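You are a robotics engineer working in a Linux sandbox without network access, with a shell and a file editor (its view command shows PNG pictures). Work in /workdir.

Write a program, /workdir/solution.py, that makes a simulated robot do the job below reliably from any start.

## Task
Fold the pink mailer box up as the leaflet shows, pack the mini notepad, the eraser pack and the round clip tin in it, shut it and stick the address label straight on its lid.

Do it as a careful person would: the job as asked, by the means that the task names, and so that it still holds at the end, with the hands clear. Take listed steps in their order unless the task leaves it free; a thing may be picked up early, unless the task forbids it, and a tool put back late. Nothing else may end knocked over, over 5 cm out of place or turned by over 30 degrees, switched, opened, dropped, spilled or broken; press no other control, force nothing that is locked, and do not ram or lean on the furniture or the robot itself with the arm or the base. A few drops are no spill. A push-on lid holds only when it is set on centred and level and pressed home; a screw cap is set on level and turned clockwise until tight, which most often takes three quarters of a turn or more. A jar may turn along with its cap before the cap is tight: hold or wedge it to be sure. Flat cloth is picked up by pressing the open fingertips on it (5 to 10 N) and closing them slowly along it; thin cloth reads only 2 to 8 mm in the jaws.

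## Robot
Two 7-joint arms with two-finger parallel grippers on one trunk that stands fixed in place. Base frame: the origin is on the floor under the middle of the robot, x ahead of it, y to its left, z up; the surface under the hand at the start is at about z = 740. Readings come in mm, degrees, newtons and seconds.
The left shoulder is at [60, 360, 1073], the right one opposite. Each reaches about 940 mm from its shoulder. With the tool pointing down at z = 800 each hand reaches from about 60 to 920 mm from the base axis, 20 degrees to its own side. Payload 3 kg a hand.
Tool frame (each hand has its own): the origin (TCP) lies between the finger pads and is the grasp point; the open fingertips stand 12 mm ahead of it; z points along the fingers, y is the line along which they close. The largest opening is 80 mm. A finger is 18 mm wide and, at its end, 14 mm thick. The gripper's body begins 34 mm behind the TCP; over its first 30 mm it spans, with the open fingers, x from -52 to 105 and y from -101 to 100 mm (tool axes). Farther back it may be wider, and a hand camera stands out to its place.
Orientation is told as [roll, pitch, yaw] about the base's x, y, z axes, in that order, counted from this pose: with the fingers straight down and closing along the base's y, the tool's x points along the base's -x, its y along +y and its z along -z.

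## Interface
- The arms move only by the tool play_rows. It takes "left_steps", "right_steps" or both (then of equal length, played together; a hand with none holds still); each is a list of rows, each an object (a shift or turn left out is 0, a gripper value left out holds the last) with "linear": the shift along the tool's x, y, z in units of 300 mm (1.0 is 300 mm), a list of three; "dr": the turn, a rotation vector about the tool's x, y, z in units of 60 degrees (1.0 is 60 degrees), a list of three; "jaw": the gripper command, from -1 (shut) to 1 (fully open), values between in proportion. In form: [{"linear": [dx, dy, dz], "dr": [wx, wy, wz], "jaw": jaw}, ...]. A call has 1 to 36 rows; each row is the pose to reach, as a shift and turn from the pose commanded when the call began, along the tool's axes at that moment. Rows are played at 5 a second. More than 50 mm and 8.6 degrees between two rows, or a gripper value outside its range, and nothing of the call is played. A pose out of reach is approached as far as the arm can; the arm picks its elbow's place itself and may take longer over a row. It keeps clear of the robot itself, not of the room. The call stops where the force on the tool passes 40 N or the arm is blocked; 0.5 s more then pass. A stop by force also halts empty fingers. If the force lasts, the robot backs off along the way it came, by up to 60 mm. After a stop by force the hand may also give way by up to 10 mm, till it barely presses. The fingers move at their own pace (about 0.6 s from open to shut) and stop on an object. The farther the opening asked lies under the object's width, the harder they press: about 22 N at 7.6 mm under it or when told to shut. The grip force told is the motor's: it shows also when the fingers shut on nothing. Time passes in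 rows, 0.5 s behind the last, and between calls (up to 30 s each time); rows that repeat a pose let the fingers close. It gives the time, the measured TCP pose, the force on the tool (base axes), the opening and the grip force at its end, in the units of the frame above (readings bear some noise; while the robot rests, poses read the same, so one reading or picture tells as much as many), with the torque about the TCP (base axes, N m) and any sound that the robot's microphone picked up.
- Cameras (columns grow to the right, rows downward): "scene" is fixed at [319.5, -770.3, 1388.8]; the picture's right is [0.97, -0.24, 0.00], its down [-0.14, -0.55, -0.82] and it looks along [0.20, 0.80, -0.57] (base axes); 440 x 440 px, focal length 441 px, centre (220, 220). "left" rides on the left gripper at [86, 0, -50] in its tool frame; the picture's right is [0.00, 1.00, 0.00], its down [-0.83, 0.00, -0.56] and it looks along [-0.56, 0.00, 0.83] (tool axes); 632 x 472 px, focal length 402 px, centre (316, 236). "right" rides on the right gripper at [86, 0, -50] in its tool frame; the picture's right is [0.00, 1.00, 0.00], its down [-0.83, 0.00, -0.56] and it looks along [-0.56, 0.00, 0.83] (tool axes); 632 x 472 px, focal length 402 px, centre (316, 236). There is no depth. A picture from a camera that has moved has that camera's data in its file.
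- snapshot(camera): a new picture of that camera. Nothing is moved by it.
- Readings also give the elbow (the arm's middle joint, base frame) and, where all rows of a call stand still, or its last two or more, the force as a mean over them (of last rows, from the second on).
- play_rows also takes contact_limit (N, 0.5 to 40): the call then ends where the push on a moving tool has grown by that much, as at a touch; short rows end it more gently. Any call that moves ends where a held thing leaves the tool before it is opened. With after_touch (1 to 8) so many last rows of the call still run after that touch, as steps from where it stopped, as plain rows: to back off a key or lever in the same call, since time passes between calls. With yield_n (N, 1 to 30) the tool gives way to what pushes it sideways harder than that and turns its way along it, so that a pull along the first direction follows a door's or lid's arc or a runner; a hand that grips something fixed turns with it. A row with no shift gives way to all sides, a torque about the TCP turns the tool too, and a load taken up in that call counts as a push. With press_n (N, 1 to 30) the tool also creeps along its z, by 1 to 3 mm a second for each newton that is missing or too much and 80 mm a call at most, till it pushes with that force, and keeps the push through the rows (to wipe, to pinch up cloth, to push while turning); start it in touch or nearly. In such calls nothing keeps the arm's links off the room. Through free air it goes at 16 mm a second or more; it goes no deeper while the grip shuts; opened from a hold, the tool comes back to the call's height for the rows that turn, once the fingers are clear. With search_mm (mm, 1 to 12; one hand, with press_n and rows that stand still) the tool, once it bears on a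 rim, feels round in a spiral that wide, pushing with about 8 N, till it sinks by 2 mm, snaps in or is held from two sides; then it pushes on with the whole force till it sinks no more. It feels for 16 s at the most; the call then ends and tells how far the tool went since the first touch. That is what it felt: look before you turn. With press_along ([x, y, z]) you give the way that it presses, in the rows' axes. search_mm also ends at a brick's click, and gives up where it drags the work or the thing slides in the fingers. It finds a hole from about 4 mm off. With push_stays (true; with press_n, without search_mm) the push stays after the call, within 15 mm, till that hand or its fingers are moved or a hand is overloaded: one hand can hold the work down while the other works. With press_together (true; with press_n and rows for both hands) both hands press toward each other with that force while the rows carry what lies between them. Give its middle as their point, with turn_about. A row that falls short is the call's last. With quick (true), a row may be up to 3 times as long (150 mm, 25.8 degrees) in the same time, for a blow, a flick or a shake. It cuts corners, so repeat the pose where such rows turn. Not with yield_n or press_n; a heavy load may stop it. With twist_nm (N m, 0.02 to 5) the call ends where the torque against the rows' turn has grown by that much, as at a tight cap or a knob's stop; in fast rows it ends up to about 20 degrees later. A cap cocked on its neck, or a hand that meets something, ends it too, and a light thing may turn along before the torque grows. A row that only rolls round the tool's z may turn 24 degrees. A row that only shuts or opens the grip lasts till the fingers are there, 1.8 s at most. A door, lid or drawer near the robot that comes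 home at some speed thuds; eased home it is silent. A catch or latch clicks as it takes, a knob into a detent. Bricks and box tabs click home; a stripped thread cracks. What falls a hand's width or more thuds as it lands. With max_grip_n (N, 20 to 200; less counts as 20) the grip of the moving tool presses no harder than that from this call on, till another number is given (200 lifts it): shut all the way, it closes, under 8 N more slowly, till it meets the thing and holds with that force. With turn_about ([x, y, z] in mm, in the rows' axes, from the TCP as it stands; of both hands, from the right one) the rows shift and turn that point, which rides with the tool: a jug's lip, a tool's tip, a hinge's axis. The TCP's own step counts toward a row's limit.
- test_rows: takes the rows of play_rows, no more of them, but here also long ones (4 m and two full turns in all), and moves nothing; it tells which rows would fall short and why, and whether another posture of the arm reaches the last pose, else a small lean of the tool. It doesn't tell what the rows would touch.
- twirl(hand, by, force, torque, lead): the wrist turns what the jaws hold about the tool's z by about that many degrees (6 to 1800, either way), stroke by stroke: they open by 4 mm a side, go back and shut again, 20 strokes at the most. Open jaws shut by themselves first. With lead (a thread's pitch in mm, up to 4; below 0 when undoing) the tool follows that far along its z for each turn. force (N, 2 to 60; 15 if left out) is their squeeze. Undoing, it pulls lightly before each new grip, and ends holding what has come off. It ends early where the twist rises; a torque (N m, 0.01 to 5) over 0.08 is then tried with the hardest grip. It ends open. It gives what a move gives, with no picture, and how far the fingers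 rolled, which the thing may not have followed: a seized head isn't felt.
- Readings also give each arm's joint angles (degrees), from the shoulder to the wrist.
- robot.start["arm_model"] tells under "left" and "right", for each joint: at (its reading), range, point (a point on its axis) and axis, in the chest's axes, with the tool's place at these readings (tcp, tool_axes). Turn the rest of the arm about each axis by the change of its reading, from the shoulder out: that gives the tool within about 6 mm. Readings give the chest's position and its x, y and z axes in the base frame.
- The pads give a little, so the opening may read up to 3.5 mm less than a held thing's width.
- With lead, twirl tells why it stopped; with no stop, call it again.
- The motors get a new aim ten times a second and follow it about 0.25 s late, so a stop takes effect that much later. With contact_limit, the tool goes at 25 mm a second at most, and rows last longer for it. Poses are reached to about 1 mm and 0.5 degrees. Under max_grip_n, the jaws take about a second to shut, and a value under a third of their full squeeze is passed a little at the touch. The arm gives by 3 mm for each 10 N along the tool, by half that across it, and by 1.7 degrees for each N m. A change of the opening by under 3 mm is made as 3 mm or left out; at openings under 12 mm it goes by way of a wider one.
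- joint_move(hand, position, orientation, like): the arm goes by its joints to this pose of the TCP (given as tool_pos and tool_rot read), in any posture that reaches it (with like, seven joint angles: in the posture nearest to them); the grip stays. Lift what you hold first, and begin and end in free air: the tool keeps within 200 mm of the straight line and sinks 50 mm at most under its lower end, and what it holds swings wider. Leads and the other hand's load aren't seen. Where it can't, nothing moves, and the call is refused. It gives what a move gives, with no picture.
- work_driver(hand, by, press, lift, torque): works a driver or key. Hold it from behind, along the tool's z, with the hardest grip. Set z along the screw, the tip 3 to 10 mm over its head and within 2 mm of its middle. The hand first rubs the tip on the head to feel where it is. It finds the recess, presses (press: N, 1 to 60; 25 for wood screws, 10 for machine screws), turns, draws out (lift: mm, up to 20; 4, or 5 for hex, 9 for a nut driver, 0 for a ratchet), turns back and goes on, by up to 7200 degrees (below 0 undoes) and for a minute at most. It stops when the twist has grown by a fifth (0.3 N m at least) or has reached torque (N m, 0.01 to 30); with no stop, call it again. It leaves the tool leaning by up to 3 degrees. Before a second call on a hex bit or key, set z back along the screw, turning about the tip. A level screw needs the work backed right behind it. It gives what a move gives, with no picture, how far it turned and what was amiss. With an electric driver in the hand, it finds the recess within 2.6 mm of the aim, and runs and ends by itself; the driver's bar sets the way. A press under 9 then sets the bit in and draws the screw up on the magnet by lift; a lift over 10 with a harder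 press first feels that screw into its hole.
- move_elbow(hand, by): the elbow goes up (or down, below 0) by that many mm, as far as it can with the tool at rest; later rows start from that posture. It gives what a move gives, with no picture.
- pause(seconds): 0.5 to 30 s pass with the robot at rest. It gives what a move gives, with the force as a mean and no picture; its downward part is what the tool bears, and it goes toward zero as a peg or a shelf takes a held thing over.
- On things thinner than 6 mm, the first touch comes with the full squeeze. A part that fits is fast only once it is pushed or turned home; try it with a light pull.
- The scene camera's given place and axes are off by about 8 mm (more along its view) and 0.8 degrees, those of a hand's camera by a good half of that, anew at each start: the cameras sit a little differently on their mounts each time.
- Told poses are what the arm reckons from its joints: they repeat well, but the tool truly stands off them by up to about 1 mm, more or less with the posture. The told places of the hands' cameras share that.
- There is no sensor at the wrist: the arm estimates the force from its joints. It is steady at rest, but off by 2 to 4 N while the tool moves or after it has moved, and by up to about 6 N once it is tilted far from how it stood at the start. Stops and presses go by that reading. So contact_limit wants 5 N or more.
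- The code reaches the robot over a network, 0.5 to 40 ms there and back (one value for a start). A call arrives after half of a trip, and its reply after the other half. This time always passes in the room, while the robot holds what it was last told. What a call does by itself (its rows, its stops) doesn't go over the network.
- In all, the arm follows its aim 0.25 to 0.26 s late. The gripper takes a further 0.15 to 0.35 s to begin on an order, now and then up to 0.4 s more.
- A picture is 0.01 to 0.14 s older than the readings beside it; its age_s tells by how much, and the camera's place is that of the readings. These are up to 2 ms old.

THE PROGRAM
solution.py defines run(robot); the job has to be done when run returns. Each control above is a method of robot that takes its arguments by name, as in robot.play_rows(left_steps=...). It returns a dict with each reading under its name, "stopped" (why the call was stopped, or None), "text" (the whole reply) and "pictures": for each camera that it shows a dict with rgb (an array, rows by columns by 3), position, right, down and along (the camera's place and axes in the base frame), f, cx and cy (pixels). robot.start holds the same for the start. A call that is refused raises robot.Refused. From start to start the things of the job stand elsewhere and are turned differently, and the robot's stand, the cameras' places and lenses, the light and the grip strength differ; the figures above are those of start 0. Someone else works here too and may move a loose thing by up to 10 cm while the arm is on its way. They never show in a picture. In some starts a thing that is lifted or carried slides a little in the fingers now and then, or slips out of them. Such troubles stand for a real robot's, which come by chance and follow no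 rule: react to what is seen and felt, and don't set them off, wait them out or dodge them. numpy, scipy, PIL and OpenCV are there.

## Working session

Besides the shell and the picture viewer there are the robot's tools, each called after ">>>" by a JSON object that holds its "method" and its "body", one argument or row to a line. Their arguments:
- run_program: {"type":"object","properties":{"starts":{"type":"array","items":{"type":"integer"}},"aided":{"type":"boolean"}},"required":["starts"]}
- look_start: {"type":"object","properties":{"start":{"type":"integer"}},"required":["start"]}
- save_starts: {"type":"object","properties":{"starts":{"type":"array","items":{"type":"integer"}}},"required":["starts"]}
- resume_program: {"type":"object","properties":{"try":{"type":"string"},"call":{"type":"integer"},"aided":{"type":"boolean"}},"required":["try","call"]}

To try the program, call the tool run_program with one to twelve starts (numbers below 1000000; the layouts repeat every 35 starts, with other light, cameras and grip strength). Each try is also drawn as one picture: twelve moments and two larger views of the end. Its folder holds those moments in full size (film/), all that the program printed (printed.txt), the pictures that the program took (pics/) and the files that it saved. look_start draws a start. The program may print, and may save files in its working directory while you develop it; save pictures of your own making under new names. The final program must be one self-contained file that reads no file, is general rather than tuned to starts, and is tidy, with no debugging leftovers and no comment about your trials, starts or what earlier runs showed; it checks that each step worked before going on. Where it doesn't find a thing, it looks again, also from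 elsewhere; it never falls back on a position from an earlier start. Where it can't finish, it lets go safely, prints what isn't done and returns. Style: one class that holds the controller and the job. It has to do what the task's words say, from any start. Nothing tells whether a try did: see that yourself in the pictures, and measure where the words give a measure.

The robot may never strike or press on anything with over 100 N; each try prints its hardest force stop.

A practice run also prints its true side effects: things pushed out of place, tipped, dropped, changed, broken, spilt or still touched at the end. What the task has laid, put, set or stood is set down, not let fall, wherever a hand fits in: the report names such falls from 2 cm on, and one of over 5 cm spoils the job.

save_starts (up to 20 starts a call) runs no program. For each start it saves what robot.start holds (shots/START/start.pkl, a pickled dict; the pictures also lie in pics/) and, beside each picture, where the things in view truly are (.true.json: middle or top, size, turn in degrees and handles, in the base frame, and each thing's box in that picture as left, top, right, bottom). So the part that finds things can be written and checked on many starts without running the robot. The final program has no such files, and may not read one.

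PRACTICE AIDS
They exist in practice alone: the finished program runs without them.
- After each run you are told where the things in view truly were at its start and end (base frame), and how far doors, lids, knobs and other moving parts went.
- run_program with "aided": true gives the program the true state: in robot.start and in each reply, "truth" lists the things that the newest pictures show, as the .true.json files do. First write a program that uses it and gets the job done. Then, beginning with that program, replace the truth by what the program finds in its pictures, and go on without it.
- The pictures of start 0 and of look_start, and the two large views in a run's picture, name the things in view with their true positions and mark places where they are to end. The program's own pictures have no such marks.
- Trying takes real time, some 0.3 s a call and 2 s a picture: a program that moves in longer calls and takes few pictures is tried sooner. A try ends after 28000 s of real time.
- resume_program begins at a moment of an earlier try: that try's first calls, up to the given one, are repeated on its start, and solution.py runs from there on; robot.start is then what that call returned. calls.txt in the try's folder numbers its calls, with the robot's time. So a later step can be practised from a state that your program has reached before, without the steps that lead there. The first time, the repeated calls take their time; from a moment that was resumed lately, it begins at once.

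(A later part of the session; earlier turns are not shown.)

```bash
cd /workdir && cat src/2vision.py
```

```text
    # ------------------------------------------------------------------ pictures

    def view(self, picture, name):
        """A picture with its pixels sorted by colour, and a map of how pink they are."""
        rgb = cv2.GaussianBlur(np.asarray(picture["rgb"], np.float32), (0, 0), 0.8) + 3
        chroma = cv2.blur(rgb, (3, 3))
        chroma = np.log(chroma[..., ::2] / chroma[..., 1:2])
        if name not in self.wood:
            wood = np.array([0.2, -0.4])
            for radius in (0.2, 0.12, 0.08):
                wood = np.median(chroma[np.linalg.norm(chroma - wood, axis=2) < radius], 0)
            self.wood[name] = wood
        chroma -= self.wood[name]
        distance = np.stack([np.linalg.norm(chroma - colour, axis=2) for colour in COLOURS.values()])
        red, blue = np.exp(-self.wood[name] - COLOURS["grey"])
        pink = (rgb[..., 0] * red + 0.55 * rgb[..., 2] * blue - 1.55 * rgb[..., 1]) / 0.37
        return {"name": name, "position": np.array(picture["position"], float), "f": picture["f"],
                "axes": np.array([picture[axis] for axis in ("right", "down", "along")], float),
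                "centre": np.array([picture["cx"], picture["cy"]]) - 0.5, "light": rgb[..., 1],
                "colour": distance.argmin(0), "pink": pink}

    def snap(self, side):
        name = HAND[side]
        return self.view(self.robot.snapshot(camera=name)["pictures"][name], name)

    @staticmethod
    def pixels_of(view, colour):
        return view["colour"] == list(COLOURS).index(colour)

    def camera(self, view):
        error = self.camera_error[view["name"]]
        return view["position"] + error[:3] @ view["axes"], rotation(error[3:]) @ view["axes"]

    def project(self, view, points):
        position, axes = self.camera(view)
        local = (points - position) @ axes.T
        return view["centre"] + view["f"] * local[..., :2] / np.maximum(local[..., 2:], 1.0)

    def on_plane(self, view, pixels, height):
        """Where the rays through these pixels meet the level plane at a height over the table."""
        position, axes = self.camera(view)
        rays = np.c_[(pixels - view["centre"]) / view["f"], np.ones(len(pixels))] @ axes
        return (position + rays * (TABLE + height - position[2]) / np.minimum(rays[:, 2:], -0.05))[:, :2]

    @staticmethod
    def sample(image, pixels, outside=0.0):
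        at = np.clip(pixels, -9, 9999).astype(np.float32).reshape(-1, pixels.shape[-2], 2)
        values = cv2.remap(image.astype(np.float32), at, None, cv2.INTER_LINEAR, borderValue=outside)
        return values.reshape(pixels.shape[:-1])

    def votes(self, views, colours, points):
        """For each point, in how many views it shows one of the colours."""
        return sum(self.sample(sum(self.pixels_of(view, colour) for colour in colours),
                               self.project(view, points)) for view in views)

    # ------------------------------------------------------------------ measuring the box

    def panel_frames(self):
        """For each panel the turn and shift that take its points from the flat blank to the base frame."""
        frames = {"floor": (rz(self.box[2]), np.r_[self.box[:2], TABLE])}
        for name, (parent, point, out, _) in list(PANELS.items())[1:]:
            fold, crease = turn((out[1], -out[0], 0), self.folds[name]), np.r_[point, 1.5]
            matrix, shift = frames[parent]
            frames[name] = matrix @ fold, matrix @ (crease - fold @ crease) + shift
        return [np.array(part) for part in zip(*frames.values())]

    def match_outline(self, view, reach):
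        """Pairs points of the box's expected outline with the pink edge found within reach (pixels) of them.

        Returns panel numbers, points in the blank, outward normals and found pixels, and the number of
        outline points that lie in the picture."""
        position = self.camera(view)[0]
        covered = np.zeros(view["pink"].shape, np.uint8)
        parts = []
        for number, (matrix, shift, panel) in enumerate(zip(*self.panel_frames(), PANELS.values())):
            face = 3.0 * (matrix[:, 2] @ (position - shift) > 1.5)
            corners = np.c_[panel[3], np.full(len(panel[3]), face)] @ matrix.T + shift
            if ((corners - position) @ view["axes"][2]).min() < 15:
                continue
            cv2.fillPoly(covered, [np.round(self.project(view, corners) * 8).astype(np.int32)], 1, shift=3)
            points, directions = along_outline(panel[3], 6.0)
            points = np.c_[points, np.full(len(points), face)]
            pixels = self.project(view, points @ matrix.T + shift)
            ahead = self.project(view, points @ matrix.T + shift + directions @ matrix.T[:2]) - pixels
            normals = ahead[:, ::-1] * (1, -1) / np.maximum(np.linalg.norm(ahead, axis=1, keepdims=True), 1e-6)
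            parts.append((np.full(len(points), number), points, normals, pixels))
        numbers, points, normals, pixels = (np.concatenate(part) for part in zip(*parts))
        near = self.sample(covered, pixels[:, None] + np.array([-5, -2.5, 2.5, 5])[:, None] * normals[:, None], 0.5)
        normals *= np.sign(near[:, :2].sum(1) - near[:, 2:].sum(1))[:, None]
        keep = abs(near[:, :2].sum(1) - near[:, 2:].sum(1)) > 1.9
        numbers, points, normals, pixels = numbers[keep], points[keep], normals[keep], pixels[keep]
        if not keep.any():
            return numbers, points, normals, pixels, 0

        steps = np.arange(-reach - 4, reach + 4.1, 0.5)
        line = pixels[:, None] + steps[:, None] * normals[:, None]
        pink, light = self.sample(view["pink"], line, np.nan), self.sample(view["light"], line, 1.0)
        inner, outer = pink[:, :-16] + pink[:, 3:-13], pink[:, 16:] + pink[:, 13:-3]
        scale = light[:, :-16] + light[:, 3:-13]
        drop = (pink[:, 6:-10] - pink[:, 10:-6]) / scale * (1 - 0.5 * (steps[8:-8] / reach) ** 2)
        drop = np.where((inner > 0.55 * scale) & (outer < 0.4 * inner), drop, -1.0)
        best, rows = drop.argmax(1), np.arange(len(drop))
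        found = drop[rows, best] > 0
        window = best[:, None] + np.arange(2, 15)
        level = (2 * pink[rows[:, None], window] - outer[rows, best, None]) \
            / np.maximum(inner - outer, 1e-3)[rows, best, None]
        offset = steps[best + 2] - 0.25 + 0.5 * np.clip(level, 0, 1).sum(1)
        found &= np.isfinite(offset)
        target = pixels + offset[:, None] * normals
        return numbers[found], points[found], normals[found], target[found], len(found)

    def fit_box(self, views, loose, reaches=(20, 10, 5, 3), calibrate=False):
        """Moves the box's model onto the views. loose: how unsure each crease's angle is beforehand.

        Returns the share of the outline that was found where the model has it, and how unsure the
        place and each loose crease remain."""
        names = list(loose)
        cameras = list(self.camera_error) if calibrate else []
        spread = np.r_[40, 40, 15, [loose[name] for name in names], [4, 4, 9, 0.5, 0.5, 0.5] * len(cameras)]
        prior = np.r_[self.box, [self.folds[name] for name in names], np.zeros(6 * len(cameras))]
        values = prior.copy()

        def misfit(values):
            self.box = values[:3].copy()
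            self.folds.update(zip(names, values[3:]))
            self.camera_error.update(zip(cameras, values[3 + len(names):].reshape(-1, 6).copy()))
            matrices, shifts = self.panel_frames()
            return np.concatenate([
                ((self.project(view, np.einsum("nij,nj->ni", matrices[numbers], points) + shifts[numbers])
                  - target) * normals).sum(1) for view, (numbers, points, normals, target, _) in zip(views, matches)])

        for reach in reaches:
            matches = [self.match_outline(view, reach) for view in views]
            for _ in range(3):
                error = misfit(values)
                slopes = np.array([misfit(values + step) - error for step in np.eye(len(values)) * 0.01]).T * 100
                weight = 1 / (1 + (error / (0.3 * reach)) ** 2) ** 2 / 9
                normal = slopes.T @ (slopes * weight[:, None]) + np.diag(spread ** -2.0)
                values = values - np.linalg.solve(normal, slopes.T @ (weight * error) + (values - prior) / spread ** 2)
            error = misfit(values)
        unsure = np.sqrt(np.diag(np.linalg.inv(normal)))
        share = (abs(error) < 2.5).sum() / max(sum(match[4] for match in matches), 1)
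        return share, {"place": np.linalg.norm(unsure[:3] * (1, 1, 2)), **dict(zip(names, unsure[3:]))}

    def search_box(self, views, shifts, turns):
        """Puts the box's model where, of these shifts and turns, it best covers what is pink."""
        inside = []
        for matrix, shift, panel in zip(*self.panel_frames(), PANELS.values()):
            middle = panel[3].mean(0)
            points = middle + 0.8 * (along_outline(panel[3], 45.0)[0].reshape(-1, 2) - middle)
            inside += list(np.c_[points, np.full(len(points), 1.5)] @ matrix.T + shift)
        inside = np.array(inside) - np.r_[self.box[:2], 0]
        moves = np.array([(self.box[0] + x, self.box[1] + y, 0) for x in shifts for y in shifts])
        marks = [self.pixels_of(view, "card") - 1.0 * self.pixels_of(view, "wood") for view in views]
        scores = np.array([sum(self.sample(mark, self.project(view, inside @ rz(angle).T + moves[:, None])).sum(1)
                               for view, mark in zip(views, marks)) for angle in turns])
        angle, move = np.unravel_index(scores.argmax(), scores.shape)
        self.box = np.r_[moves[move, :2], wrap(self.box[2] + turns[angle])]

    # ------------------------------------------------------------------ measuring the rest of the table

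    def patches(self, view, mask, height, area):
        """Outlines, on a level plane, of the whole patches of a mask that have about this area."""
        mask = cv2.medianBlur(mask.astype(np.uint8), 3)
        mask = ndimage.binary_fill_holes(cv2.morphologyEx(mask, cv2.MORPH_CLOSE, np.ones((5, 5), np.uint8)))
        size = 1 + 2 * min(int(6 * view["f"] / (view["position"][2] - TABLE - height)), 15)
        disc = cv2.getStructuringElement(cv2.MORPH_ELLIPSE, (size, size))
        mask = cv2.morphologyEx(mask.astype(np.uint8), cv2.MORPH_OPEN, disc)
        for contour in cv2.findContours(mask, cv2.RETR_EXTERNAL, cv2.CHAIN_APPROX_SIMPLE)[0]:
            pixels = cv2.convexHull(contour)[:, 0]
            if len(pixels) > 3 and pixels.min() > 0 and (pixels.max(0) < np.array(mask.shape[::-1]) - 1).all():
                outline = self.on_plane(view, pixels, height).astype(np.float32)
                if 0.75 < cv2.contourArea(outline) / area < 1.7:
                    yield outline

    def find_thing(self, name, views):
        """The pose (x, y, direction of the long side) of a thing that lies flat, or None."""
        size = np.array(THINGS[name])
        found = []
        for view in views:
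            position = self.camera(view)[0]
            area = size.prod() * (np.pi / 4 if name == "tin" else 1)
            for outline in self.patches(view, self.pixels_of(view, name), 16, area):
                middle, sides, angle = cv2.minAreaRect(outline)
                near_side = (position[:2] - middle) * 16 / (position[2] - TABLE)
                if name == "tin":
                    angles = [np.degrees(np.arctan2(near_side[1], near_side[0]))]
                else:
                    angles = [angle, angle + 90]
                for angle in angles:
                    axes = unit(np.array([angle, angle + 90]))
                    low, high, seen = (outline @ axes.T).min(0), (outline @ axes.T).max(0), axes @ near_side
                    excess = high - low - size
                    misfit = abs(excess - np.clip(excess, 0, abs(seen))).max()
                    if misfit < 6:
                        middle = ((low + high) / 2 - np.clip(seen / 3, -1, 1) * excess / 2) @ axes
                        found.append((misfit + np.linalg.norm(position - [*middle, TABLE]) / 100, *middle, angle))
        return np.array(min(found)[1:]) if found else None

    def find_label(self, views, height=75.0):
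        """The pose of the label; on the feeder its heading points from the free end into the feeder."""
        found = []
        for view in views:
            bright = np.percentile(view["light"][self.pixels_of(view, "wood") | self.pixels_of(view, "card")], 60)
            paper = ~self.pixels_of(view, "wood") & (abs(view["pink"]) < 0.3 * view["light"])
            for gain in (1.1, 1.35):
                for outline in self.patches(view, paper & (view["light"] > gain * bright), height, 64 * 80):
                    middle, sides, angle = cv2.minAreaRect(outline)
                    angle += 90 * (sides[1] > sides[0])
                    misfit = abs(np.sort(sides) - (64, 80)).max()
                    ends = np.array([place(np.r_[middle, angle + flip], rectangle(55, 85, -35, 35)) for flip in (0, 180)])
                    light = self.sample(view["light"], self.project(view, np.insert(ends, 2, TABLE + height, 2)), 255)
                    if misfit < 7:
                        distance = np.linalg.norm(self.camera(view)[0] - [*middle, TABLE + height])
                        found.append((misfit + distance / 100, *middle, wrap(angle + 180 * light.mean(1).argmin())))
        return np.array(min(found)[1:]) if found else None

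    def map_table(self, views):
        """Finds the table's front and left edges, and how far each place is from anything tall."""
        cells = np.insert(np.moveaxis(np.mgrid[0:1200:5, -800:800:5], 0, -1).astype(float), 2, TABLE, 2)
        wood = self.votes(views, ["wood"], cells)
        bare = ndimage.binary_opening(wood > 0.6, iterations=2)
        taken = np.zeros(bare.shape, np.uint8)
        outlines = [place(self.box, panel[3]) for panel in PANELS.values()]
        outlines += [place(pose, rectangle(-45, 45, -35, 35)) for pose in self.things.values()]
        for outline in outlines:
            cv2.fillPoly(taken, [np.round((outline[:, ::-1] + (800, 0)) / 5).astype(np.int32)], 1)
        taken = ndimage.binary_dilation(taken, iterations=3)
        parts = ndimage.label(bare | taken)[0]
        top = parts == parts[int(self.box[0] / 5), int(self.box[1] / 5 + 160)]

        table = top & ~taken & (wood > 0.5 * self.votes(views, ["wood", "grey"], cells))
        floor = ~top & (self.votes(views, ["grey"], cells) > 0.6)
        rim = cells[table & ndimage.binary_dilation(floor, iterations=2)][:, :2]

        def edge(angle):
            depths = rim @ unit(angle)
            counts = np.histogram(depths, np.arange(-1000, 1000, 3))[0]
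            counts = np.convolve(counts, np.ones(3), "same")
            counts[np.arange(-1000, 997, 3) > np.percentile(cells[table][:, :2] @ unit(angle), 5)] = 0
            return counts.max(), -1003 + 3 * counts.argmax()

        angle = max(np.arange(-60, 60.1, 0.5), key=lambda angle: edge(angle)[0] + edge(angle - 90)[0])
        self.edges = [(angle - flip, edge(angle - flip)[1]) for flip in (0, 90)]
        self.clutter = 5 * ndimage.distance_transform_edt(
            ndimage.binary_closing(top | (self.inland(cells[..., :2]) < 12), iterations=2, border_value=1)) - 3

    def inland(self, points):
        """How far points lie inside the table's front and left edges."""
        return np.minimum(*[points @ unit(angle) - depth for angle, depth in self.edges])

    def room(self, points):
        """How far points are from the tall things on the table."""
        cells = np.moveaxis((points[..., :2] + (0, 800)) / 5, -1, 0)
        return ndimage.map_coordinates(self.clutter, cells, order=1, mode="nearest")
```

```bash
cd /workdir && cat dev/lib1.py dev/mk.sh dev/q.sh
```

```text
import numpy as np, cv2, json, time, pickle
from scipy.spatial.transform import Rotation as Rot
np.set_printoptions(precision=1,suppress=True,linewidth=200)
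R0=np.diag([-1.,1,-1]); TABLE=740.
def rz(a): return Rot.from_euler('z',a,degrees=True).as_matrix()
def rpy(r,p,y): return Rot.from_euler('xyz',[r,p,y],degrees=True).as_matrix()@R0
def mat(q):
    R=Rot.from_rotvec([-q[5],q[4],0],degrees=True).as_matrix()@rz(q[3])@R0
    return np.array(q[:3])-12*R[:,2],R
def vec(p,R,near):
    up=-R[:,2]; a=np.degrees(np.arccos(np.clip(up[2],-1,1))); d=up[:2]/max(np.linalg.norm(up[:2]),1e-9)*a
    M=Rot.from_rotvec([-d[1],d[0],0],degrees=True).as_matrix().T@R@R0
    y=np.degrees(np.arctan2(M[1,0],M[0,0])); y=near+(y-near+180)%360-180
    return np.r_[p+12*R[:,2],y,d]
fm=lambda v:'['+' '.join('%.0f'%x if abs(x)>30 or abs(x)<.25 else '%.1f'%x for x in v)+']'
class B:
    def __init__(s,robot):
        s.r=robot; s.last=robot.start; s.cmd={}
        for h in('left','right'):
            s.cmd[h]=s.meas(h)
        s.box=np.zeros(3); s.t0=time.time()
    def meas(s,h):
        j=s.last[h+'_joint angles']; p=np.array(s.last[h+'_tool_pos'],float)
        az=np.degrees(np.arctan2(p[1]-(360 if h=='left' else -360),p[0]-60))
        return vec(p,rpy(*s.last[h+'_tool_rot']),s.cmd[h][3] if h in s.cmd else az-j[6])
    def sync(s,h): s.cmd[h]=s.meas(h)
    def W(s,x,y,z,yaw=0,lx=0,ly=0):
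        R=rz(s.box[2]); return np.r_[R@[x,y,z]+[s.box[0],s.box[1],TABLE],yaw+s.box[2],(R@[lx,ly,0])[:2]]
    def L(s,q):
        R=rz(-s.box[2]); return np.r_[R@(q[:3]-[s.box[0],s.box[1],TABLE]),q[3]-s.box[2],(R@[q[4],q[5],0])[:2]]
    def F(s,h): return rz(-s.box[2])@s.last[h+'_wrist_force']
    def go(s,h,*qs,jaw=None,step=40,ang=7,hold=0,**kw):
        return s.go2({h:qs},jaw={h:jaw},step=step,ang=ang,hold=hold,**kw)
    def go2(s,paths,jaw={},step=40,ang=7,hold=0,**kw):
        s.log=getattr(s,'log',[])
        P={}
        for h,qs in paths.items():
            P[h]=[]; a=s.cmd[h]
            for q in qs:
                q=np.array(q,float)
                if len(q)==6: q=np.r_[q,np.nan if jaw.get(h) is None else jaw[h]]
                a=np.r_[a[:6],q[6]]; da=abs(q[3]-a[3])+np.linalg.norm(q[4:6]-a[4:6])
                n=max(1,int(np.ceil(max((np.linalg.norm(q[:3]-a[:3])+da*.21)/step,da/ang))))
                P[h]+=[a+(q-a)*k/n for k in range(1,n+1)]; a=q
        n=max(len(v) for v in P.values())+hold
        for h in P: P[h]+=[P[h][-1]]*(n-len(P[h]))
        for i in range(0,n,36):
            args={}
            for h in P:
                p0,Ra=mat(s.cmd[h]); rows=[]
                for q in P[h][i:i+36]:
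                    p,R=mat(q)
                    row=dict(linear=(Ra.T@(p-p0)/300).tolist(),dr=(Rot.from_matrix(Ra.T@R).as_rotvec(degrees=True)/60).tolist())
                    if q[6]==q[6]: row['jaw']=float(np.clip(q[6]/40-1,-1,1))
                    rows.append(row)
                args[h+'_steps']=rows
            s.last=s.r.play_rows(**args,**kw)
            for h in P: s.cmd[h]=P[h][i:i+36][-1][:6]
            s.log.append({k:v for k,v in s.last.items() if k!='pictures'}); pickle.dump(s.log,open('log.pkl','wb'))
            for l in s.last['text'].split('\n'):
                if not l.startswith(('t:','left_','right_','chest','stops so','left joints','right joints')): print('   |',l[:200])
            if 'passed its limit' in s.last['text'] or 'leant' in s.last['text']: s.show('STOP',*P); s.snap(); raise SystemExit
            if s.last['stopped'] or 'out of reach' in s.last['text']:
                for h in P: s.sync(h)
                break
        return s.last
    def show(s,tag,*hs):
        print('%.1f'%s.last['t'],tag,*[f"{h[0]} {fm(s.L(s.meas(h)))} F{fm(s.F(h))} w{s.last[h+'_width']:.0f} g{s.last[h+'_grasp_force']:.0f} j{','.join('%.0f'%v for v in s.last[h+'_joint angles'])} e{s.last[h+'_elbow'][2]-740:.0f}" for h in hs],s.angles())
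    def snap(s,c='scene'):
        r=s.r.snapshot(camera=c); s.last=dict(s.last); s.last['truth']=r.get('truth'); return r
    def truth(s): return {t['name']:t for t in (s.last.get('truth') or [])}
    def angles(s):
        T=s.truth(); o=[]
        for n,t in sorted(T.items()):
            if 'now' in t and abs(t['now'])>1.5: o.append(''.join(w[0] for w in n.split()[3:])+('d' if n.endswith('lid') else '')+'=%.0f'%t['now'])
        if 'pink mailer box' in T:
            t=T['pink mailer box']; o.append(f"box{fm(t['centre'])},{t['yaw']+90:.0f},{t['tilt']}")
        return ' '.join(o)
    def truebox(s):
        T=s.truth(); t=T['pink mailer box']; s.box=np.array([t['centre'][0],t['centre'][1],(t['yaw']+90+180)%360-180])
sin=lambda a:np.sin(np.radians(a)); cos=lambda a:np.cos(np.radians(a))
def _test(s,paths,show=True):
    args={}
    n=max(len(v) for v in paths.values())
    for h,qs in paths.items():
        p0,Ra=mat(s.cmd[h]); rows=[]
        for q in list(qs)+[qs[-1]]*(n-len(qs)):
            p,R=mat(q); rows.append(dict(linear=(Ra.T@(p-p0)/300).tolist(),dr=(Rot.from_matrix(Ra.T@R).as_rotvec(degrees=True)/60).tolist()))
        args[h+'_steps']=rows
    try: r=s.r.test_rows(**args)
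    except Exception as e: return 'REF '+str(e)[:200]
    return r['text']
B.test=_test
def _along(s,h,d): return (mat(s.cmd[h])[1].T@rz(s.box[2])@np.array(d,float)).tolist()
B.along=_along
def _hold(s,h,q,n=22):
    s.go(h,q,step=5); s.go(h,q,hold=6,press_n=n,push_stays=True,press_along=s.along(h,[0,0,-1])); s.sync(h)
B.hold=_hold
#!/bin/bash
# usage: mk.sh 'statements'
cd /workdir; cat dev/lib1.py dev/job1.py > solution.py
printf 'def run(robot):\n    b=J(robot); b.look()\n    try:\n        %s\n    except SystemExit: pass\n' "$1" >> solution.py; python -m py_compile solution.py
#!/bin/bash
d=$(ls -d /workdir/runs/*/ | sort | tail -1); sed -E 's/(\] w[0-9]+ g[0-9]+ j[-0-9,]+ e-?[0-9]+) [lr] \[[^]]*\] (F\[[^]]*\]).* e[0-9]+/\1 \2/; s/l(be|fe)=-[0-9]+ //g' $d/printed.txt | ( [ -z "$J" ] && sed -E 's/ j[-0-9,]+ e[0-9]+//g' || cat ) | grep -v -E "^$|changed by as much" | cut -c1-${3:-170} | sed -n "${1:-1},${2:-200}p"
```

```bash
cd /workdir && cat dev/job1.py
```

```text
AM={'left': {'at': [2.45, -1.86, 0.49, 120.88, 0.04, 60.98, 2.95], 'point': [[60.0, 360.0, 0.0], [60.0, 360.0, 0.0], [49.8, 360.4, 315.8], [132.1, 356.2, 318.5], [507.4, 337.0, 204.3], [507.4, 337.0, 204.3], [595.3, 332.5, 97.3]], 'axis': [[0.0, 0.0, -1.0], [0.0428, 0.9991, 0.0], [0.0323, -0.0014, -0.9995], [0.0512, 0.9987, 0.0003], [-0.8733, 0.0447, 0.4852], [0.0509, 0.9987, -0.0003], [0.0001, 0.0003, 1.0]], 'tcp': [595.3, 332.4, -2.7], 'tool_axes': [[-1.0, -0.0005, 0.0001], [-0.0005, 1.0, -0.0003], [-0.0001, -0.0003, -1.0]]}, 'right': {'at': [14.03, 5.42, 5.63, 121.48, -0.67, 53.12, 20.0], 'point': [[60.0, -360.0, 0.0], [60.0, -360.0, 0.0], [89.0, -352.8, 314.6], [166.3, -325.1, 306.8], [501.8, -203.8, 142.4], [501.8, -203.8, 142.4], [584.4, -173.7, 35.4]], 'axis': [[0.0, 0.0, 1.0], [-0.2425, 0.9702, 0.0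], [0.0917, 0.0229, 0.9955], [-0.336, 0.9418, 0.0093], [0.7516, 0.274, -0.6001], [-0.3426, 0.9395, -0.0001], [0.0002, 0.0, -1.0]], 'tcp': [584.5, -173.7, -64.6], 'tool_axes': [[-1.0, -0.0006, -0.0002], [-0.0006, 1.0, 0.0], [0.0002, 0.0, -1.0]]}}
HAND={1:'left',-1:'right'}
class J(B):
    def up(s,h,z=200):
        q=s.L(s.cmd[h]); q[2]=max(q[2],z); s.go(h,s.W(*q))
    def chk(s,tag,*h):
        s.show(tag,*h)
        if 'out of reach' in s.last['text'] or s.last['stopped'] and 'changed by as much' not in s.last['text'] and 'held thing left' not in s.last['text']: s.snap(); raise SystemExit
    def look(s):
        s.snap(); T=s.truth()
        for c in ('right','left'):
            if 'pink mailer box' in s.truth(): break
            s.snap(c)
        s.truebox()
    def thrust(s,h,P,x0,R,fs,sg=1):
        """P(d,u,z,twist,roll): pose d along flap, u across"""
        s.go(h,P(x0+18,0,60,3,0),P(x0+18,0,8,3,0),jaw=48)
        s.go(h,P(x0+18,0,-2,3,0),step=1.2,contact_limit=5)
        z=s.L(s.meas(h))[2]+.2
        s.go(h,P(x0+18,0,z,3,0),hold=1)
        s.go(h,P(x0+3,0,z,3,0),step=1.2,contact_limit=5); s.show('edge',h)
        ax=(s.L(P(1,0,0,0,0))-s.L(P(0,0,0,0,0)))[:3]
        def at(): q=s.L(s.cmd[h]); return q[:3]@ax,q[2]
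        def pr(q,**k):
            s.go(h,q,press_n=7,press_along=s.along(h,-ax),**k); s.sync(h); return at()
        d,_=at(); d,z=pr(P(d,0,z,3,0),hold=2); s.show('press',h)
        d,z=pr(P(d-400/R,0,z+R*.115,3,0),step=2.5); s.show('rise',h)
        d,z=pr(P(d,.6,z-38*sin(12),3,12),ang=2.5)
        d,z=pr(P(d,.6,z,-3,12),ang=2); s.show('swap',h)
        d,z=pr(P(d-R*.016,0,z+R*.09,-3,12),step=4); s.show('rise',h)
        s.go(h,*[P(d+(R+dr)*cos(f)-R*cos(12),0,z+(R+dr)*sin(f)-R*sin(12),-3,12) for f,dr in fs],step=12); s.show('arc',h)
    def flaphold(s,side):
        h=HAND[side]; s.go(h,s.W(0,side*195,170,-90*side,0,18*side),s.W(0,side*195,15,-90*side,0,18*side),jaw=66)
        s.hold(h,s.W(0,side*195,5.5,-90*side,0,18*side),25)
    def back1(s):
        W=s.W; h='right'
        s.go2({'left':[W(-15,30,170,0,5,0),W(-15,30,15,0,5,0)],h:[W(315,-10,170,3)]},jaw={'left':66,h:48})
        s.hold('left',W(-15,30,4,0,5,0)); s.chk('hold','left')
        P=lambda d,u,z,tw,ro: W(d,-10+u,z,tw,0,-ro)
        s.thrust(h,P,297,239,[(16,.3),(20,.8),(25,1.3),(30,2),(36,2.5),(43,2.5),(50,2.5),(57,2.5),(64,2.5),(70,2.5)])
        s.last=s.r.pause(seconds=2)
        q=s.L(s.cmd[h]); s.go(h,*[W(56.4+250*cos(f)+12,-10,245*sin(f)-12,-3,0,-12) for f in (60,50,40)],W(310,-10,160,0),step=20); s.look(); s.chk('back1',h,'left')
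    def back2(s):
        W=s.W; h='right'; s.up('left',170); s.flaphold(1); s.chk('hold','left')
        A=lambda f,ov=25: W(56.4+241*cos(f)+10,-40,241*sin(f)-ov,0,0,-12)
        s.go(h,W(310,-40,70,0,0,-12),jaw=0)
        for fs in ((24,30,36,43,50,60),(70,80,90,100)):
            s.go(h,*[A(f) for f in fs],step=15); s.chk('f%d'%fs[-1],h,'left')
        C=lambda t,r: W(56.4+r*cos(t)+1.5*sin(t)+9,-40,1.5+r*sin(t)-1.5*cos(t),0,0,-12)
        for t in (110,120,130,137,143):
            s.go(h,C(t,215),step=15); s.chk('t%d'%t,h,'left')
        s.last=s.r.pause(seconds=5); s.snap(); s.chk('held',h,'left')
        s.go(h,C(130,220),C(115,225),C(100,228),C(85,230),C(72,235),C(72,290),step=25); s.look(); s.chk('free',h,'left')
    def front2(s):
        W=s.W; h='right'; o=(0,-10,-12)
        P=lambda t,r=60: W(-56.5-r*cos(t)-1.5*sin(t)-9,-25,3.5+r*sin(t)-1.5*cos(t),*o)
        s.go(h,W(-60,-60,290,*o),W(-120,-40,150,*o),W(-120,-25,50,*o))
        s.go(h,*[P(t) for t in np.linspace(60,128,9)],step=8); s.chk('128',h,'left')
        s.go(h,P(138),step=1.5,contact_limit=6); s.chk('138',h,'left')
        s.last=s.r.pause(seconds=5); s.chk('held',h,'left')
        s.go(h,*[P(t) for t in np.linspace(125,65,5)],W(-110,-25,130,*o),step=20); s.look(); s.chk('free',h,'left')
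    def ep(s,th,end,sg,f,r,e,b):
        a=np.array([end*cos(th),0,sin(th)]); n=np.array([-end*sin(th),0,cos(th)]); o=np.array([0,sg,0.])
        return np.array([end*56.4,sg*90,1.5])+r*a+e*(cos(f)*o+sin(f)*n)-b*(cos(f)*n-sin(f)*o)
    def at(s,P,K,o,sg):
        """right-side pose whose hand point K lies at P, mirrored for the left"""
        R=mat(np.r_[0,0,0,o])[1]; q=np.r_[P-R@[K[0],K[1],-K[2]],o]
        return s.W(*(q*[1,-sg,1,-sg,1,-sg]))
    def earpose(s,sg,end,f,x):
        *o,r,e,th=x; R=mat(np.r_[0,0,0,o])[1]
        C=np.array([[u,v,0] for u in(-9,9) for v in(40,54)],float)@R.T
        P=s.ep(th,end,-1,f,r,e,1.5); n=s.ep(th,end,-1,f,r,e,2.5)-P
        w=np.exp(-(C@n)/1.5); K=w@C/w.sum()
        return s.at(P-K+n*(K@n-(C@n).min()),(0,0,0),o,sg)
    def ear(s,sg,end,top=155,tilt=1):
        h=HAND[sg]; o=HAND[-sg]; W=s.W
        if end<0: V=np.array([[-40,0,-18,-3,30,44,90],[0,0,-18,-3,30,44,90],[25,0,-18,-6,30,45,90],[50,0,-16,-10,30,45,90],[75,0,-10,-12,30,45,90],[100,0,-4,-12,30,44,90],[125,0,2,-12,30,42,86],[160,0,12,-10,30,37,78]])
        else: V=np.array([[-36,127,23,-29,38,42,87],[-10,111,9,-35,38,42,88],[10,93,-2,-39,38,42,90],[30,69,-12,-36,37,43,90],[45,47,-17,-34,37,43,90],[60,25,-23,-27,37,42,90],[75,6,-24,-17,39,42,90],[90,-10,-25,-13,41,42,90],[110,-11,-18,-5,44,43,87],[130,-3,-21,-2,42,39,82],[160,8,-30,-2,40,38,76]])
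        V[:,-1]=90-(90-V[:,-1])*tilt
        def E(f,d=(0,0,0)):
            q=s.earpose(sg,end,f,[np.interp(f,V[:,0],c) for c in V.T[1:]]); q[:3]+=rz(s.box[2])@(np.array(d)*[1,-sg,1]); return q
        if end<0:
            s.go(h,W(-30,sg*230,150,0,0,sg*5),jaw=80); s.go(h,E(-40,(0,0,100)),E(-40))
        else:
            s.go(h,W(0,sg*210,150,0,0,sg*10),W(60,sg*215,150,-sg*110,5,sg*20),jaw=80)
            s.go(h,E(-36,(12,-60,50)),E(-36,(6,-25,5)),E(-36),step=25); s.chk('e0',h,o)
        s.go(h,*[E(f) for f in (-10,10,30,45,60,75)],E(90),E(105),E(120),step=8,ang=6); s.snap(); s.chk('e120',h,o)
        s.go(h,E(130),E(140),step=3); s.snap(); s.chk('e140',h,o)
        s.go(h,E(top),step=3,hold=18); s.snap(); s.chk('held',h,o)
        s.go(h,E(130),E(110),E(85),E(70,(0,-10,0)),E(70,(-10,-45,80)),step=20); s.snap(); s.chk('free',h,o)
    def elbow(s,h,z):
        by=float(z+740-s.last[h+'_elbow'][2])
        if by<-25: s.last=s.r.move_elbow(hand=h,by=by)
    def basehold(s,y=100):
        W=s.W; h='left'; q=s.L(s.cmd[h])
        s.go(h,W(0,200,150,q[3],0,10),W(-10,200,150,q[3]//360*360+360*(q[3]%360>180),0,0),jaw=76); s.sync(h); s.cmd[h][3]=(s.cmd[h][3]+180)%360-180
        s.elbow(h,420)
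        s.go(h,W(-12,y,130,0,0,0),W(-12,y,15,0,0,0),step=20); s.chk('basehold',h)
        s.hold(h,W(-12,y,4,0,0,0),25); s.snap(); s.chk('basehold',h)
    def flap(s,al,be,l,k=.5):
        d=lambda t:np.array([cos(t),sin(t)])
        return np.array([93.2,1.5])+69.1*d(al)+6.8*d(al+be*k)+l*d(al+be)-1.5*d(al+be+90)
    def side(s,sg,x=-10,jaw=62):
        h=HAND[sg]; o=HAND[-sg]; W=s.W
        def P(rho,z,roll=0,j=jaw): return s.at(np.array([x,-rho,z]),(0,j/2+14,0),(0,0,-roll),sg)
        s.go(h,P(246,110,-1),P(246,8,-1),jaw=jaw); s.chk('down',h,o)
        s.go(h,P(246,-2,-1),step=1.2,contact_limit=5)
        here=lambda: s.L(s.meas(h))[:3]-s.L(P(0,0,-1))[:3]
        z=here()[2]+.3
        s.go(h,P(246,z,-1),hold=1)
        s.go(h,P(230,z,-1),step=1.2,contact_limit=5); s.show('edge',h,o)
        s.go(h,P(sg*here()[1],z,-1),hold=2,press_n=7,press_along=s.along(h,[0,-sg,0])); s.sync(h); s.show('press',h,o)
        s.side2(sg,x,jaw)
    def chain(s,al,t,i,l):
        d=lambda t:np.array([cos(t),sin(t)])
        return np.array([93.2,1.5])+69.1*d(al)+6.8*d(al+t)+l*d(al+t+i)-1.5*d(al+t+i+90)
    def side2(s,sg,x=-10,jaw=62):
        h=HAND[sg]; o=HAND[-sg]; W=s.W
        def P(rho,z,roll=0,j=jaw): return s.at(np.array([x,-rho,z]),(0,j/2+14,0),(0,0,-roll),sg)
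        def look(t): s.snap(h); s.chk(t,h,o)
        here=s.L(s.meas(h))[:3]-s.L(P(0,0,-1))[:3]
        off=np.array([sg*here[1]-236.,here[2]-.5]); print(off)
        E=lambda t,i,pre,dn: P(*(s.chain(0,t,i,67-pre)-[0,dn]+off))
        s.go(h,E(2,2,0,-.3),E(4,4,0,-.3),E(7,7,0,-.3),E(10,10,1,0),E(13,14,2.5,0),step=3); look('27')
        s.go(h,E(14,22,4,0),E(15,30,4,1),step=3); look('45')
        s.go(h,E(17,38,4,4),E(20,48,3,8),step=4); look('68')
        s.go(h,E(22,58,2,12),E(25,66,0,15),step=4); look('90')
        Q=lambda al,t,i,l,roll=18: P(*s.chain(al,t,i,l),roll)
        s.go(h,Q(10,22,62,51,3),Q(25,20,56,50,8),step=6); look('a25')
        s.go(h,Q(45,20,54,48,15),Q(65,20,54,46),step=8,ang=3); look('a65')
        s.go(h,Q(80,20,54,44),Q(90,22,58,42),step=8); look('a90')
        C=lambda rho,z,roll,j: np.r_[W(x,sg*rho,z,0,0,sg*roll),j]
        s.go(h,C(76,62,14,48),step=3,hold=2); look('190')
        q=s.L(s.cmd[o])
        if q[2]<15: s.go(o,W(*(q+[-3,0,12,0,0,0])),W(*(q+[-3,-sg*80,16,0,0,0])),W(*(q+[-10,-sg*100,120,0,-4,0])))
        else: s.go(o,W(*(q+[-3,0,55,0,0,0])),W(*(q+[-10,-sg*100,100,0,-4,0])))
        s.go(h,C(74,52,5,44),C(74,42,0,44),C(74,31,0,44),step=3); look('225')
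        for j in(30,18):
            s.go(h,C(min(96-j/2,89.8),31,0,j),step=3,hold=2)
        look('j18'); s.latch(sg,x)
    def ridgehold(s,sg):
        h=HAND[sg]; W=s.W
        s.go(h,W(-12,sg*118,130),W(-12,sg*118,34),jaw=80); s.hold(h,W(-12,sg*118,27),25); s.snap(); s.chk('ridge',h)
    def latch(s,sg,x=-10):
        h=HAND[sg]; o=HAND[-sg]; W=s.W
        def look(t): s.snap(h); s.chk(t,h)
        C=lambda rho,z,roll,j: np.r_[W(x,sg*rho,z,0,0,sg*roll),j]
        s.go(h,C(89.8,31,0,0),step=3,hold=7); look('shut')
        done=False
        for k,j in enumerate((12,7.5,7,6)):
            s.go(h,C(89.8,31,0,j),step=3,hold=6)
            for z in(21,17,14.5):
                s.go(h,C(89.8,z,0,j),step=2,hold=2); done|='click' in s.last['text']; look('j%d'%j)
                if done or s.F(h)[2]>31: break
            s.go(h,C(89.8,31,0,j),step=3)
            if done: break
        s.go(h,C(89.8,31,0,24),hold=4); look('open')
        s.go(h,C(84,31,0,40),hold=4);
        s.go(h,C(84,130,0,40)); look('up'); s.snap()
    def over(s):
        W=s.W; h='right'; o=(0,-10,-12)
        P=lambda t,r=60: W(-56.5-r*cos(t)-1.5*sin(t)-9,-25,3.5+r*sin(t)-1.5*cos(t),*o)
        for t in (141,145,149,153,158,163):
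            s.go(h,P(t),step=1.5,hold=3); s.snap(); s.chk('t%d'%t,h,'left')
            if np.linalg.norm(s.F(h))>20: break
        s.last=s.r.pause(seconds=2); s.snap(); s.chk('held',h,'left')
        s.go(h,*[P(t) for t in np.linspace(145,65,7)],W(-110,-25,130,*o),step=20); s.look(); s.chk('free',h,'left')
        s.last=s.r.pause(seconds=20); s.look(); s.chk('free',h,'left')
    def back3(s):
        W=s.W; h='right'
        def C(t,r,lx=22): return s.at(np.array([56.4+r*cos(t)+1.5*sin(t),-25,1.5+r*sin(t)-1.5*cos(t)]),(9,0,0),(0,lx,-10),-1)
        s.go(h,C(130,200,5),C(128,150,22),C(126,90),C(124,60),step=15); s.snap(); s.chk('slid',h,'left')
        s.go(h,C(135,60),C(146,60),step=3); s.snap(); s.chk('146',h,'left')
        s.go(h,C(146,60),hold=22,press_n=29,press_along=s.along(h,[-sin(152),0,cos(152)])); s.snap(); s.chk('pressed',h,'left')
        s.sync(h)
        s.go(h,C(140,60),C(125,62),C(105,64,30),C(90,70,32),C(70,80,32),W(150,-30,200,0,10,-10),W(150,-30,290,0,0,-10),step=20); s.sync(h); s.look(); s.chk('free',h,'left')
    def front3(s):
        W=s.W; h='right'; o=(0,-10,-12)
        P=lambda t,r=60: W(-56.5-r*cos(t)-1.5*sin(t)-9,-25,3.5+r*sin(t)-1.5*cos(t),*o)
        s.go(h,W(-60,-60,290,*o),W(-120,-40,150,*o),W(-120,-25,50,*o))
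        s.go(h,*[P(t) for t in np.linspace(60,128,9)],step=8); s.go(h,P(137),P(146),step=3); s.chk('146',h,'left')
        s.go(h,P(146),hold=22,press_n=29,press_along=s.along(h,[sin(152),0,cos(152)])); s.snap(); s.chk('pressed',h,'left')
        s.sync(h)
        s.go(h,*[P(t) for t in np.linspace(140,75,6)],W(-110,-25,130,*o),step=20); s.sync(h); s.look(); s.chk('free',h,'left')
    def nudge(s,sg):
        h=HAND[sg]
        W=lambda x,y,z,lx=0,ly=15: s.W(x,sg*y,z,0,lx,sg*ly)
        s.go(h,W(60,220,130),W(140,200,240),W(140,50,240,10),W(120,50,215,10),jaw=0)
        s.go(h,W(47,50,215,10),step=12,hold=2); s.go(h,W(90,50,220,10),W(90,50,270,10),W(-100,100,270,0),W(-100,70,50),step=40)
        s.go(h,W(-65.5,70,50),step=4,hold=2); s.go(h,W(-90,70,60),W(-80,200,120)); s.snap(); s.chk('nudged',h)
    def fk(s,h,q):
        m=s.r.start['arm_model'][h] if 'arm_model' in s.r.start else AM[h]; R=np.eye(3); t=np.zeros(3); P=[]
        for at,p,a,v in zip(m['at'],np.array(m['point']),np.array(m['axis']),q):
            P.append(R@p+t); Q=Rot.from_rotvec(a*(v-at),degrees=True).as_matrix(); t=t+R@(p-Q@p); R=R@Q
        a=P[5]-P[1]; a/=np.linalg.norm(a); u=np.array([0,0,1.])-a*a[2]; e=P[3]-P[1]
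        return R@m['tcp']+t,R@np.array(m['tool_axes']).T,np.degrees(np.arctan2(e@np.cross(a,u)*(1 if h=='left' else -1),e@u))
    def swivel(s,h,psi):
        q=np.array(s.last[h+'_joint angles'],float); p0,Ra,a0=s.fk(h,q)
        def err(q,a):
            p,R,b=s.fk(h,q); return np.r_[(p-p0)/5,Rot.from_matrix(R@Ra.T).as_rotvec(degrees=True),b-a]
        n=int(abs(psi-a0)/25+.6)
        for a in np.linspace(a0,psi,n+1)[1:]:
            for k in range(6):
                e=err(q,a); J=np.array([err(q+d,a)-e for d in np.eye(7)*.01]).T*100
                d=-np.linalg.solve(J.T@J+1e-3*np.eye(7),J.T@e); q+=d*min(1,20/abs(d).max())
            p,R=mat(s.cmd[h]); o=Rot.from_matrix(R@R0).as_euler('xyz',degrees=True)
            try: s.last=s.r.joint_move(hand=h,position=p.tolist(),orientation=o.tolist(),like=q.tolist())
            except s.r.Refused as e: print('refused',fm(q),e); break
        print('%.1f'%s.last['t'],'swing',h,'%.0f>%.0f'%(a0,s.fk(h,s.last[h+'_joint angles'])[2]),fm(q),fm(s.last[h+'_joint angles']))
    def rest(s,h,psi=None,yaw=0):
        sg=1 if h=='left' else -1; q=s.L(s.cmd[h]); q[2]=max(q[2],130); s.go(h,s.W(*q)); q[1]=sg*max(sg*q[1],290); q[2]=max(q[2],170)
        s.go(h,s.W(*q),[560,sg*380,960,0,0,0])
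        if psi is not None and s.last[h+'_joint angles'][1]<0:
            s.go(h,[520,sg*360,1030,0,0,0]); s.swivel(h,0)
        s.go(h,[630,sg*390,930,0,0,0])
        if psi is not None: s.swivel(h,psi)
    def pick(s,name,z=9,turn=0,off=0,lean=0):
        h='left'
        for c in('left','scene','right'):
            s.snap(c)
            if name in s.truth(): break
        q=s.cmd[h].copy(); q[2]=max(q[2],860); s.go(h,q,jaw=79)
        for k,zz in enumerate((860,785,785)):
            t=s.truth()[name]; x,y,_=t['centre']; yaw=0 if 'tin' in name else (t['yaw']+turn+190)%180-100
            P=lambda zz:[x-off*cos(yaw),y-off*sin(yaw),zz,yaw,-lean*cos(yaw),-lean*sin(yaw)]
            s.go(h,P(zz)); s.snap(h)
        s.go(h,P(740+z),step=12); s.go(h,s.cmd[h],jaw=0,hold=5); s.go(h,P(860)); s.chk('picked',h)
    def park(s,name,x,y):
        h='left'; s.pick(name); yaw=s.cmd[h][3]
        s.go(h,[x,y,860,yaw,0,0],[x,y,760,yaw,0,0]); s.go(h,[x,y,749.5,yaw,0,0],step=6,hold=1); s.go(h,s.cmd[h],jaw=72,hold=3); s.go(h,[x,y,860,yaw,0,0]); s.chk('parked',h)
    def pack(s,name,x,y,turn=0,off=0,lean=0):
        h='left'; W=s.W; s.go(h,W(-20,300,120),W(150,300,140)); s.pick(name,9,turn,off,lean); w=s.last['left_width']
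        P=lambda x,y,z: W(x,y,z,0,-lean,0); x-=off; xa=min(x,-12); z=27.5+lean*.4
        s.go(h,P(100,300,120),P(-20,280,100),P(xa,y,95)); s.go(h,P(min(x,0),y,50),P(x,y,z+6),step=15); s.go(h,P(x,y,z),step=3,hold=1); s.show('low',h)
        s.go(h,s.cmd[h],jaw=min(79,w+12),hold=3); s.go(h,P(xa,y,60),P(xa,y,110),step=25); s.snap(h); t=s.truth()[name]
        print(name,fm(s.L(np.r_[t['centre'],t['yaw']+90,0,0])[:4]),t['tilt'])
    def S(s,sg,x,y,z,jaw=80,lean=75):
        """hand from the side; x is the inner face of its front finger"""
        return np.r_[s.W(x+jaw/2,sg*y,z,sg*90,0,sg*lean),jaw]
    def wing(s,sg,gap=8):
        h=HAND[sg]; o=HAND[-sg]; S=lambda *a:s.S(sg,*a); X=54
        def look(t): s.snap(h); s.chk(t,h,o)
        s.go(h,S(X+26,175,125)); s.go(h,S(X+24,128,120),step=15); look('behind')
        s.go(h,S(X,126,120),S(X-18,118,118),S(X-28,104,116),S(X-32,85,112),step=6); look('90')
        s.go(h,S(X-30,68,108),S(X-26,54,106),step=6); look('130')
        s.go(h,S(X-22,52,106,60),S(X-16,52,106,35),S(X-10,52,106,20),step=4,hold=2); look('150')
        s.go(h,S(X-gap+2,52,106,gap),step=2,hold=18); look('pinch')
    def unwing(s,sg):
        h=HAND[sg]; o=HAND[-sg]; S=lambda *a:s.S(sg,*a); X=54
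        s.go(h,S(X-15,52,106,30),S(X-28,56,106,56),S(X-34,85,108,68),S(X-40,125,110),step=10); s.snap(h); s.chk('free',h,o)
    def ridgepress(s,sg):
        h=HAND[sg]; S=lambda *a:s.S(sg,*a)
        s.go(h,S(-36,115,100,60),S(-36,88,88,60),step=15); s.hold(h,S(-36,88,82,60),15); s.snap(h); s.chk('ridge',h)
    def T(s,x,z,jaw=80,y=10): return np.r_[s.W(x+jaw/2,y,z,-90),jaw]
    def tuck(s):
        h='left'; o='right'; T=s.T
        def look(t): s.snap(); s.chk(t,h,o)
        s.go(h,s.S(1,-36,100,110,60),s.S(1,-30,200,140,60),s.W(60,220,270,0,0,10),T(74,270,y=100),T(74,260)); s.go(h,T(72,226),step=15); look('behind')
        s.go(h,T(50,224),T(30,214),T(18,200),T(14,182),step=5); look('90')
        s.go(h,T(12,170),T(6,158),step=4); s.go(h,T(6,158,50),hold=5); look('cage')
    def cage(s,la,phi=114,l=40):
        t=la+phi; C=np.array([57.-109.5*sin(la),70.5+109.5*cos(la)]); F=C+l*np.array([-sin(t),cos(t)])+1.5*np.array([-cos(t),-sin(t)])*-1*np.array([1,1])*-1
        F=C+l*np.array([-sin(t),cos(t)])+1.5*np.array([cos(t),sin(t)])
        B=C[0]+(C[1]-F[1])*sin(la)/cos(la)+1.5/cos(la)
        return s.T(F[0],F[1],min(80,B-F[0]))
    def shut(s):
        h='left'; o='right'; T=s.T
        def look(t): s.snap(); s.chk(t,h,o)
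        s.go(h,T(6,260,60),T(6,225,60)); s.sync(h); s.go(h,T(8,185,60),T(10,168,56),s.cage(8),step=6,hold=2); look('cage')
        for L in((15,22,30),(37,44,50),(56,),(60,64)):
            s.go(h,*[s.cage(la) for la in L],step=4); look('la%d'%L[-1])
        s.go(h,T(-70,90,80),T(-84,86,80),T(-92,78,80),step=3); look('78')
        s.go(h,T(-92,72,80),step=2,hold=10); look('72')
        s.go(h,T(-92,120,80),step=10,hold=10); look('free')
    def lab(s,tag,*h):
        s.snap('right'); T=s.truth()
        if 'address label' not in T: s.snap('left'); T=s.truth()
        s.snap(); T.update(s.truth()); t=T.get('address label',{}); s.show(tag,*h); print('     label',t and fm(s.L(np.r_[t['centre'],t['yaw']+90,0,0])[:4]),t.get('tilt'),t.get('size'),t.get('foot_top_z'))
    def LP(s,x,y,z,be,lean=55,sg=1): return s.W(x,y,z,be+sg*90,-lean*cos(be),-lean*sin(be))
    def peel(s,be=0,sg=1):
        h='right'; s.snap(); t=s.truth()['address label']; box=s.box; s.box=np.array([*t['centre'][:2],t['yaw']+90.])
        y0=-20*sin(be) if be else 0
        P=lambda d,z: s.LP(-28+d*cos(be),y0+d*sin(be),75+z,be,55,sg)
        s.go(h,P(-40,90),P(-30,3),jaw=24); s.lab('front',h); s.go(h,P(-20,0),P(0,0),step=6,hold=1); s.lab('in',h)
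        s.go(h,P(0,0),jaw=0,hold=6); s.lab('pinch',h)
        Q=lambda x,z: s.LP(-28+x,y0,75+z,be,55,sg)
        s.go(h,Q(8,20),step=4); s.lab('20',h); s.go(h,Q(20,48),step=4); s.lab('48',h); s.go(h,Q(25,90),step=8); s.lab('90',h); s.box=box
    def lay(s,y=-20):
        h='right'; P=lambda x,z: s.LP(x,y,z,0,55,1)
        s.go('left',s.W(40,260,220,-90,0,30))
        s.go(h,P(-13,175)); s.go(h,P(-13,125),step=15,hold=2); s.lab('above',h)
        s.go(h,P(-13,114),step=3,hold=1); s.lab('114',h)
        s.go(h,P(-19,104),P(-24,94),step=3,hold=1); s.lab('94',h)
        s.go(h,P(-26.5,85),step=3,hold=1); s.lab('85',h)
        s.go(h,P(-26.5,85),jaw=6,hold=5); s.lab('open',h)
        s.go(h,P(-36,87),P(-50,90),step=3); s.lab('back',h)
        s.go(h,P(-80,120),step=8); s.lab('away',h)
    def dragtest(s):
        h='right'; b0=s.box.copy()
        s.go('left',[560,400,1050,0,0,0])
        c=s.W(40,0,0)[:2]
        def P(dx,dy,z,a,lean=0): return np.r_[c[0]+dx,c[1]+dy,740+z,a,-lean*cos(a),-lean*sin(a)]
        def st():
            s.snap(h); t=s.truth().get('pink mailer box') or (s.snap(),s.truth()['pink mailer box'])[1]; a=t['yaw']+90
            return np.r_[np.array(t['centre'][:2])+40*np.array([cos(a),sin(a)]),a]
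        s.go(h,P(0,0,100,0),P(0,0,15,0),jaw=80)
        for z,lean,step in((2,0,6),(-1,0,6),(2,0,25),(2,20,6),(4,-15,6),(2,35,6)):
            zz=z+9*abs(sin(lean))
            s.go(h,P(0,0,15,0,lean),P(0,0,zz+4,0,lean)); s.go(h,P(0,0,zz,0,lean),hold=2); f=s.last['right_wrist_force'][2]; o=[]
            for q in((-25,0,zz,0),(0,0,zz,0),(0,0,zz,-10),(0,0,zz,0)):
                a=st(); s.go(h,P(*q,lean),step=step,ang=min(7,step/2)); o.append(fm((st()-a+180)%360-180))
            print(z,lean,step,'F%.0f'%f,*o); s.go(h,P(0,0,15,0,lean))
    def survey(s):
        for q in ((470,250,1090,0,22,0),(600,200,1000,-90,0,0),(600,230,1010,0,0,0),(600,180,1010,90,0,25),(560,200,1060,0,25,0)):
            q=np.array(q,float); s.go2({'left':[q],'right':[q*[1,-1,1,-1,1,-1]]},jaw={'left':80,'right':80},step=45,ang=8,hold=1)
            s.snap('left'); s.snap('right')
            if q[2]==1090: s.snap()
```

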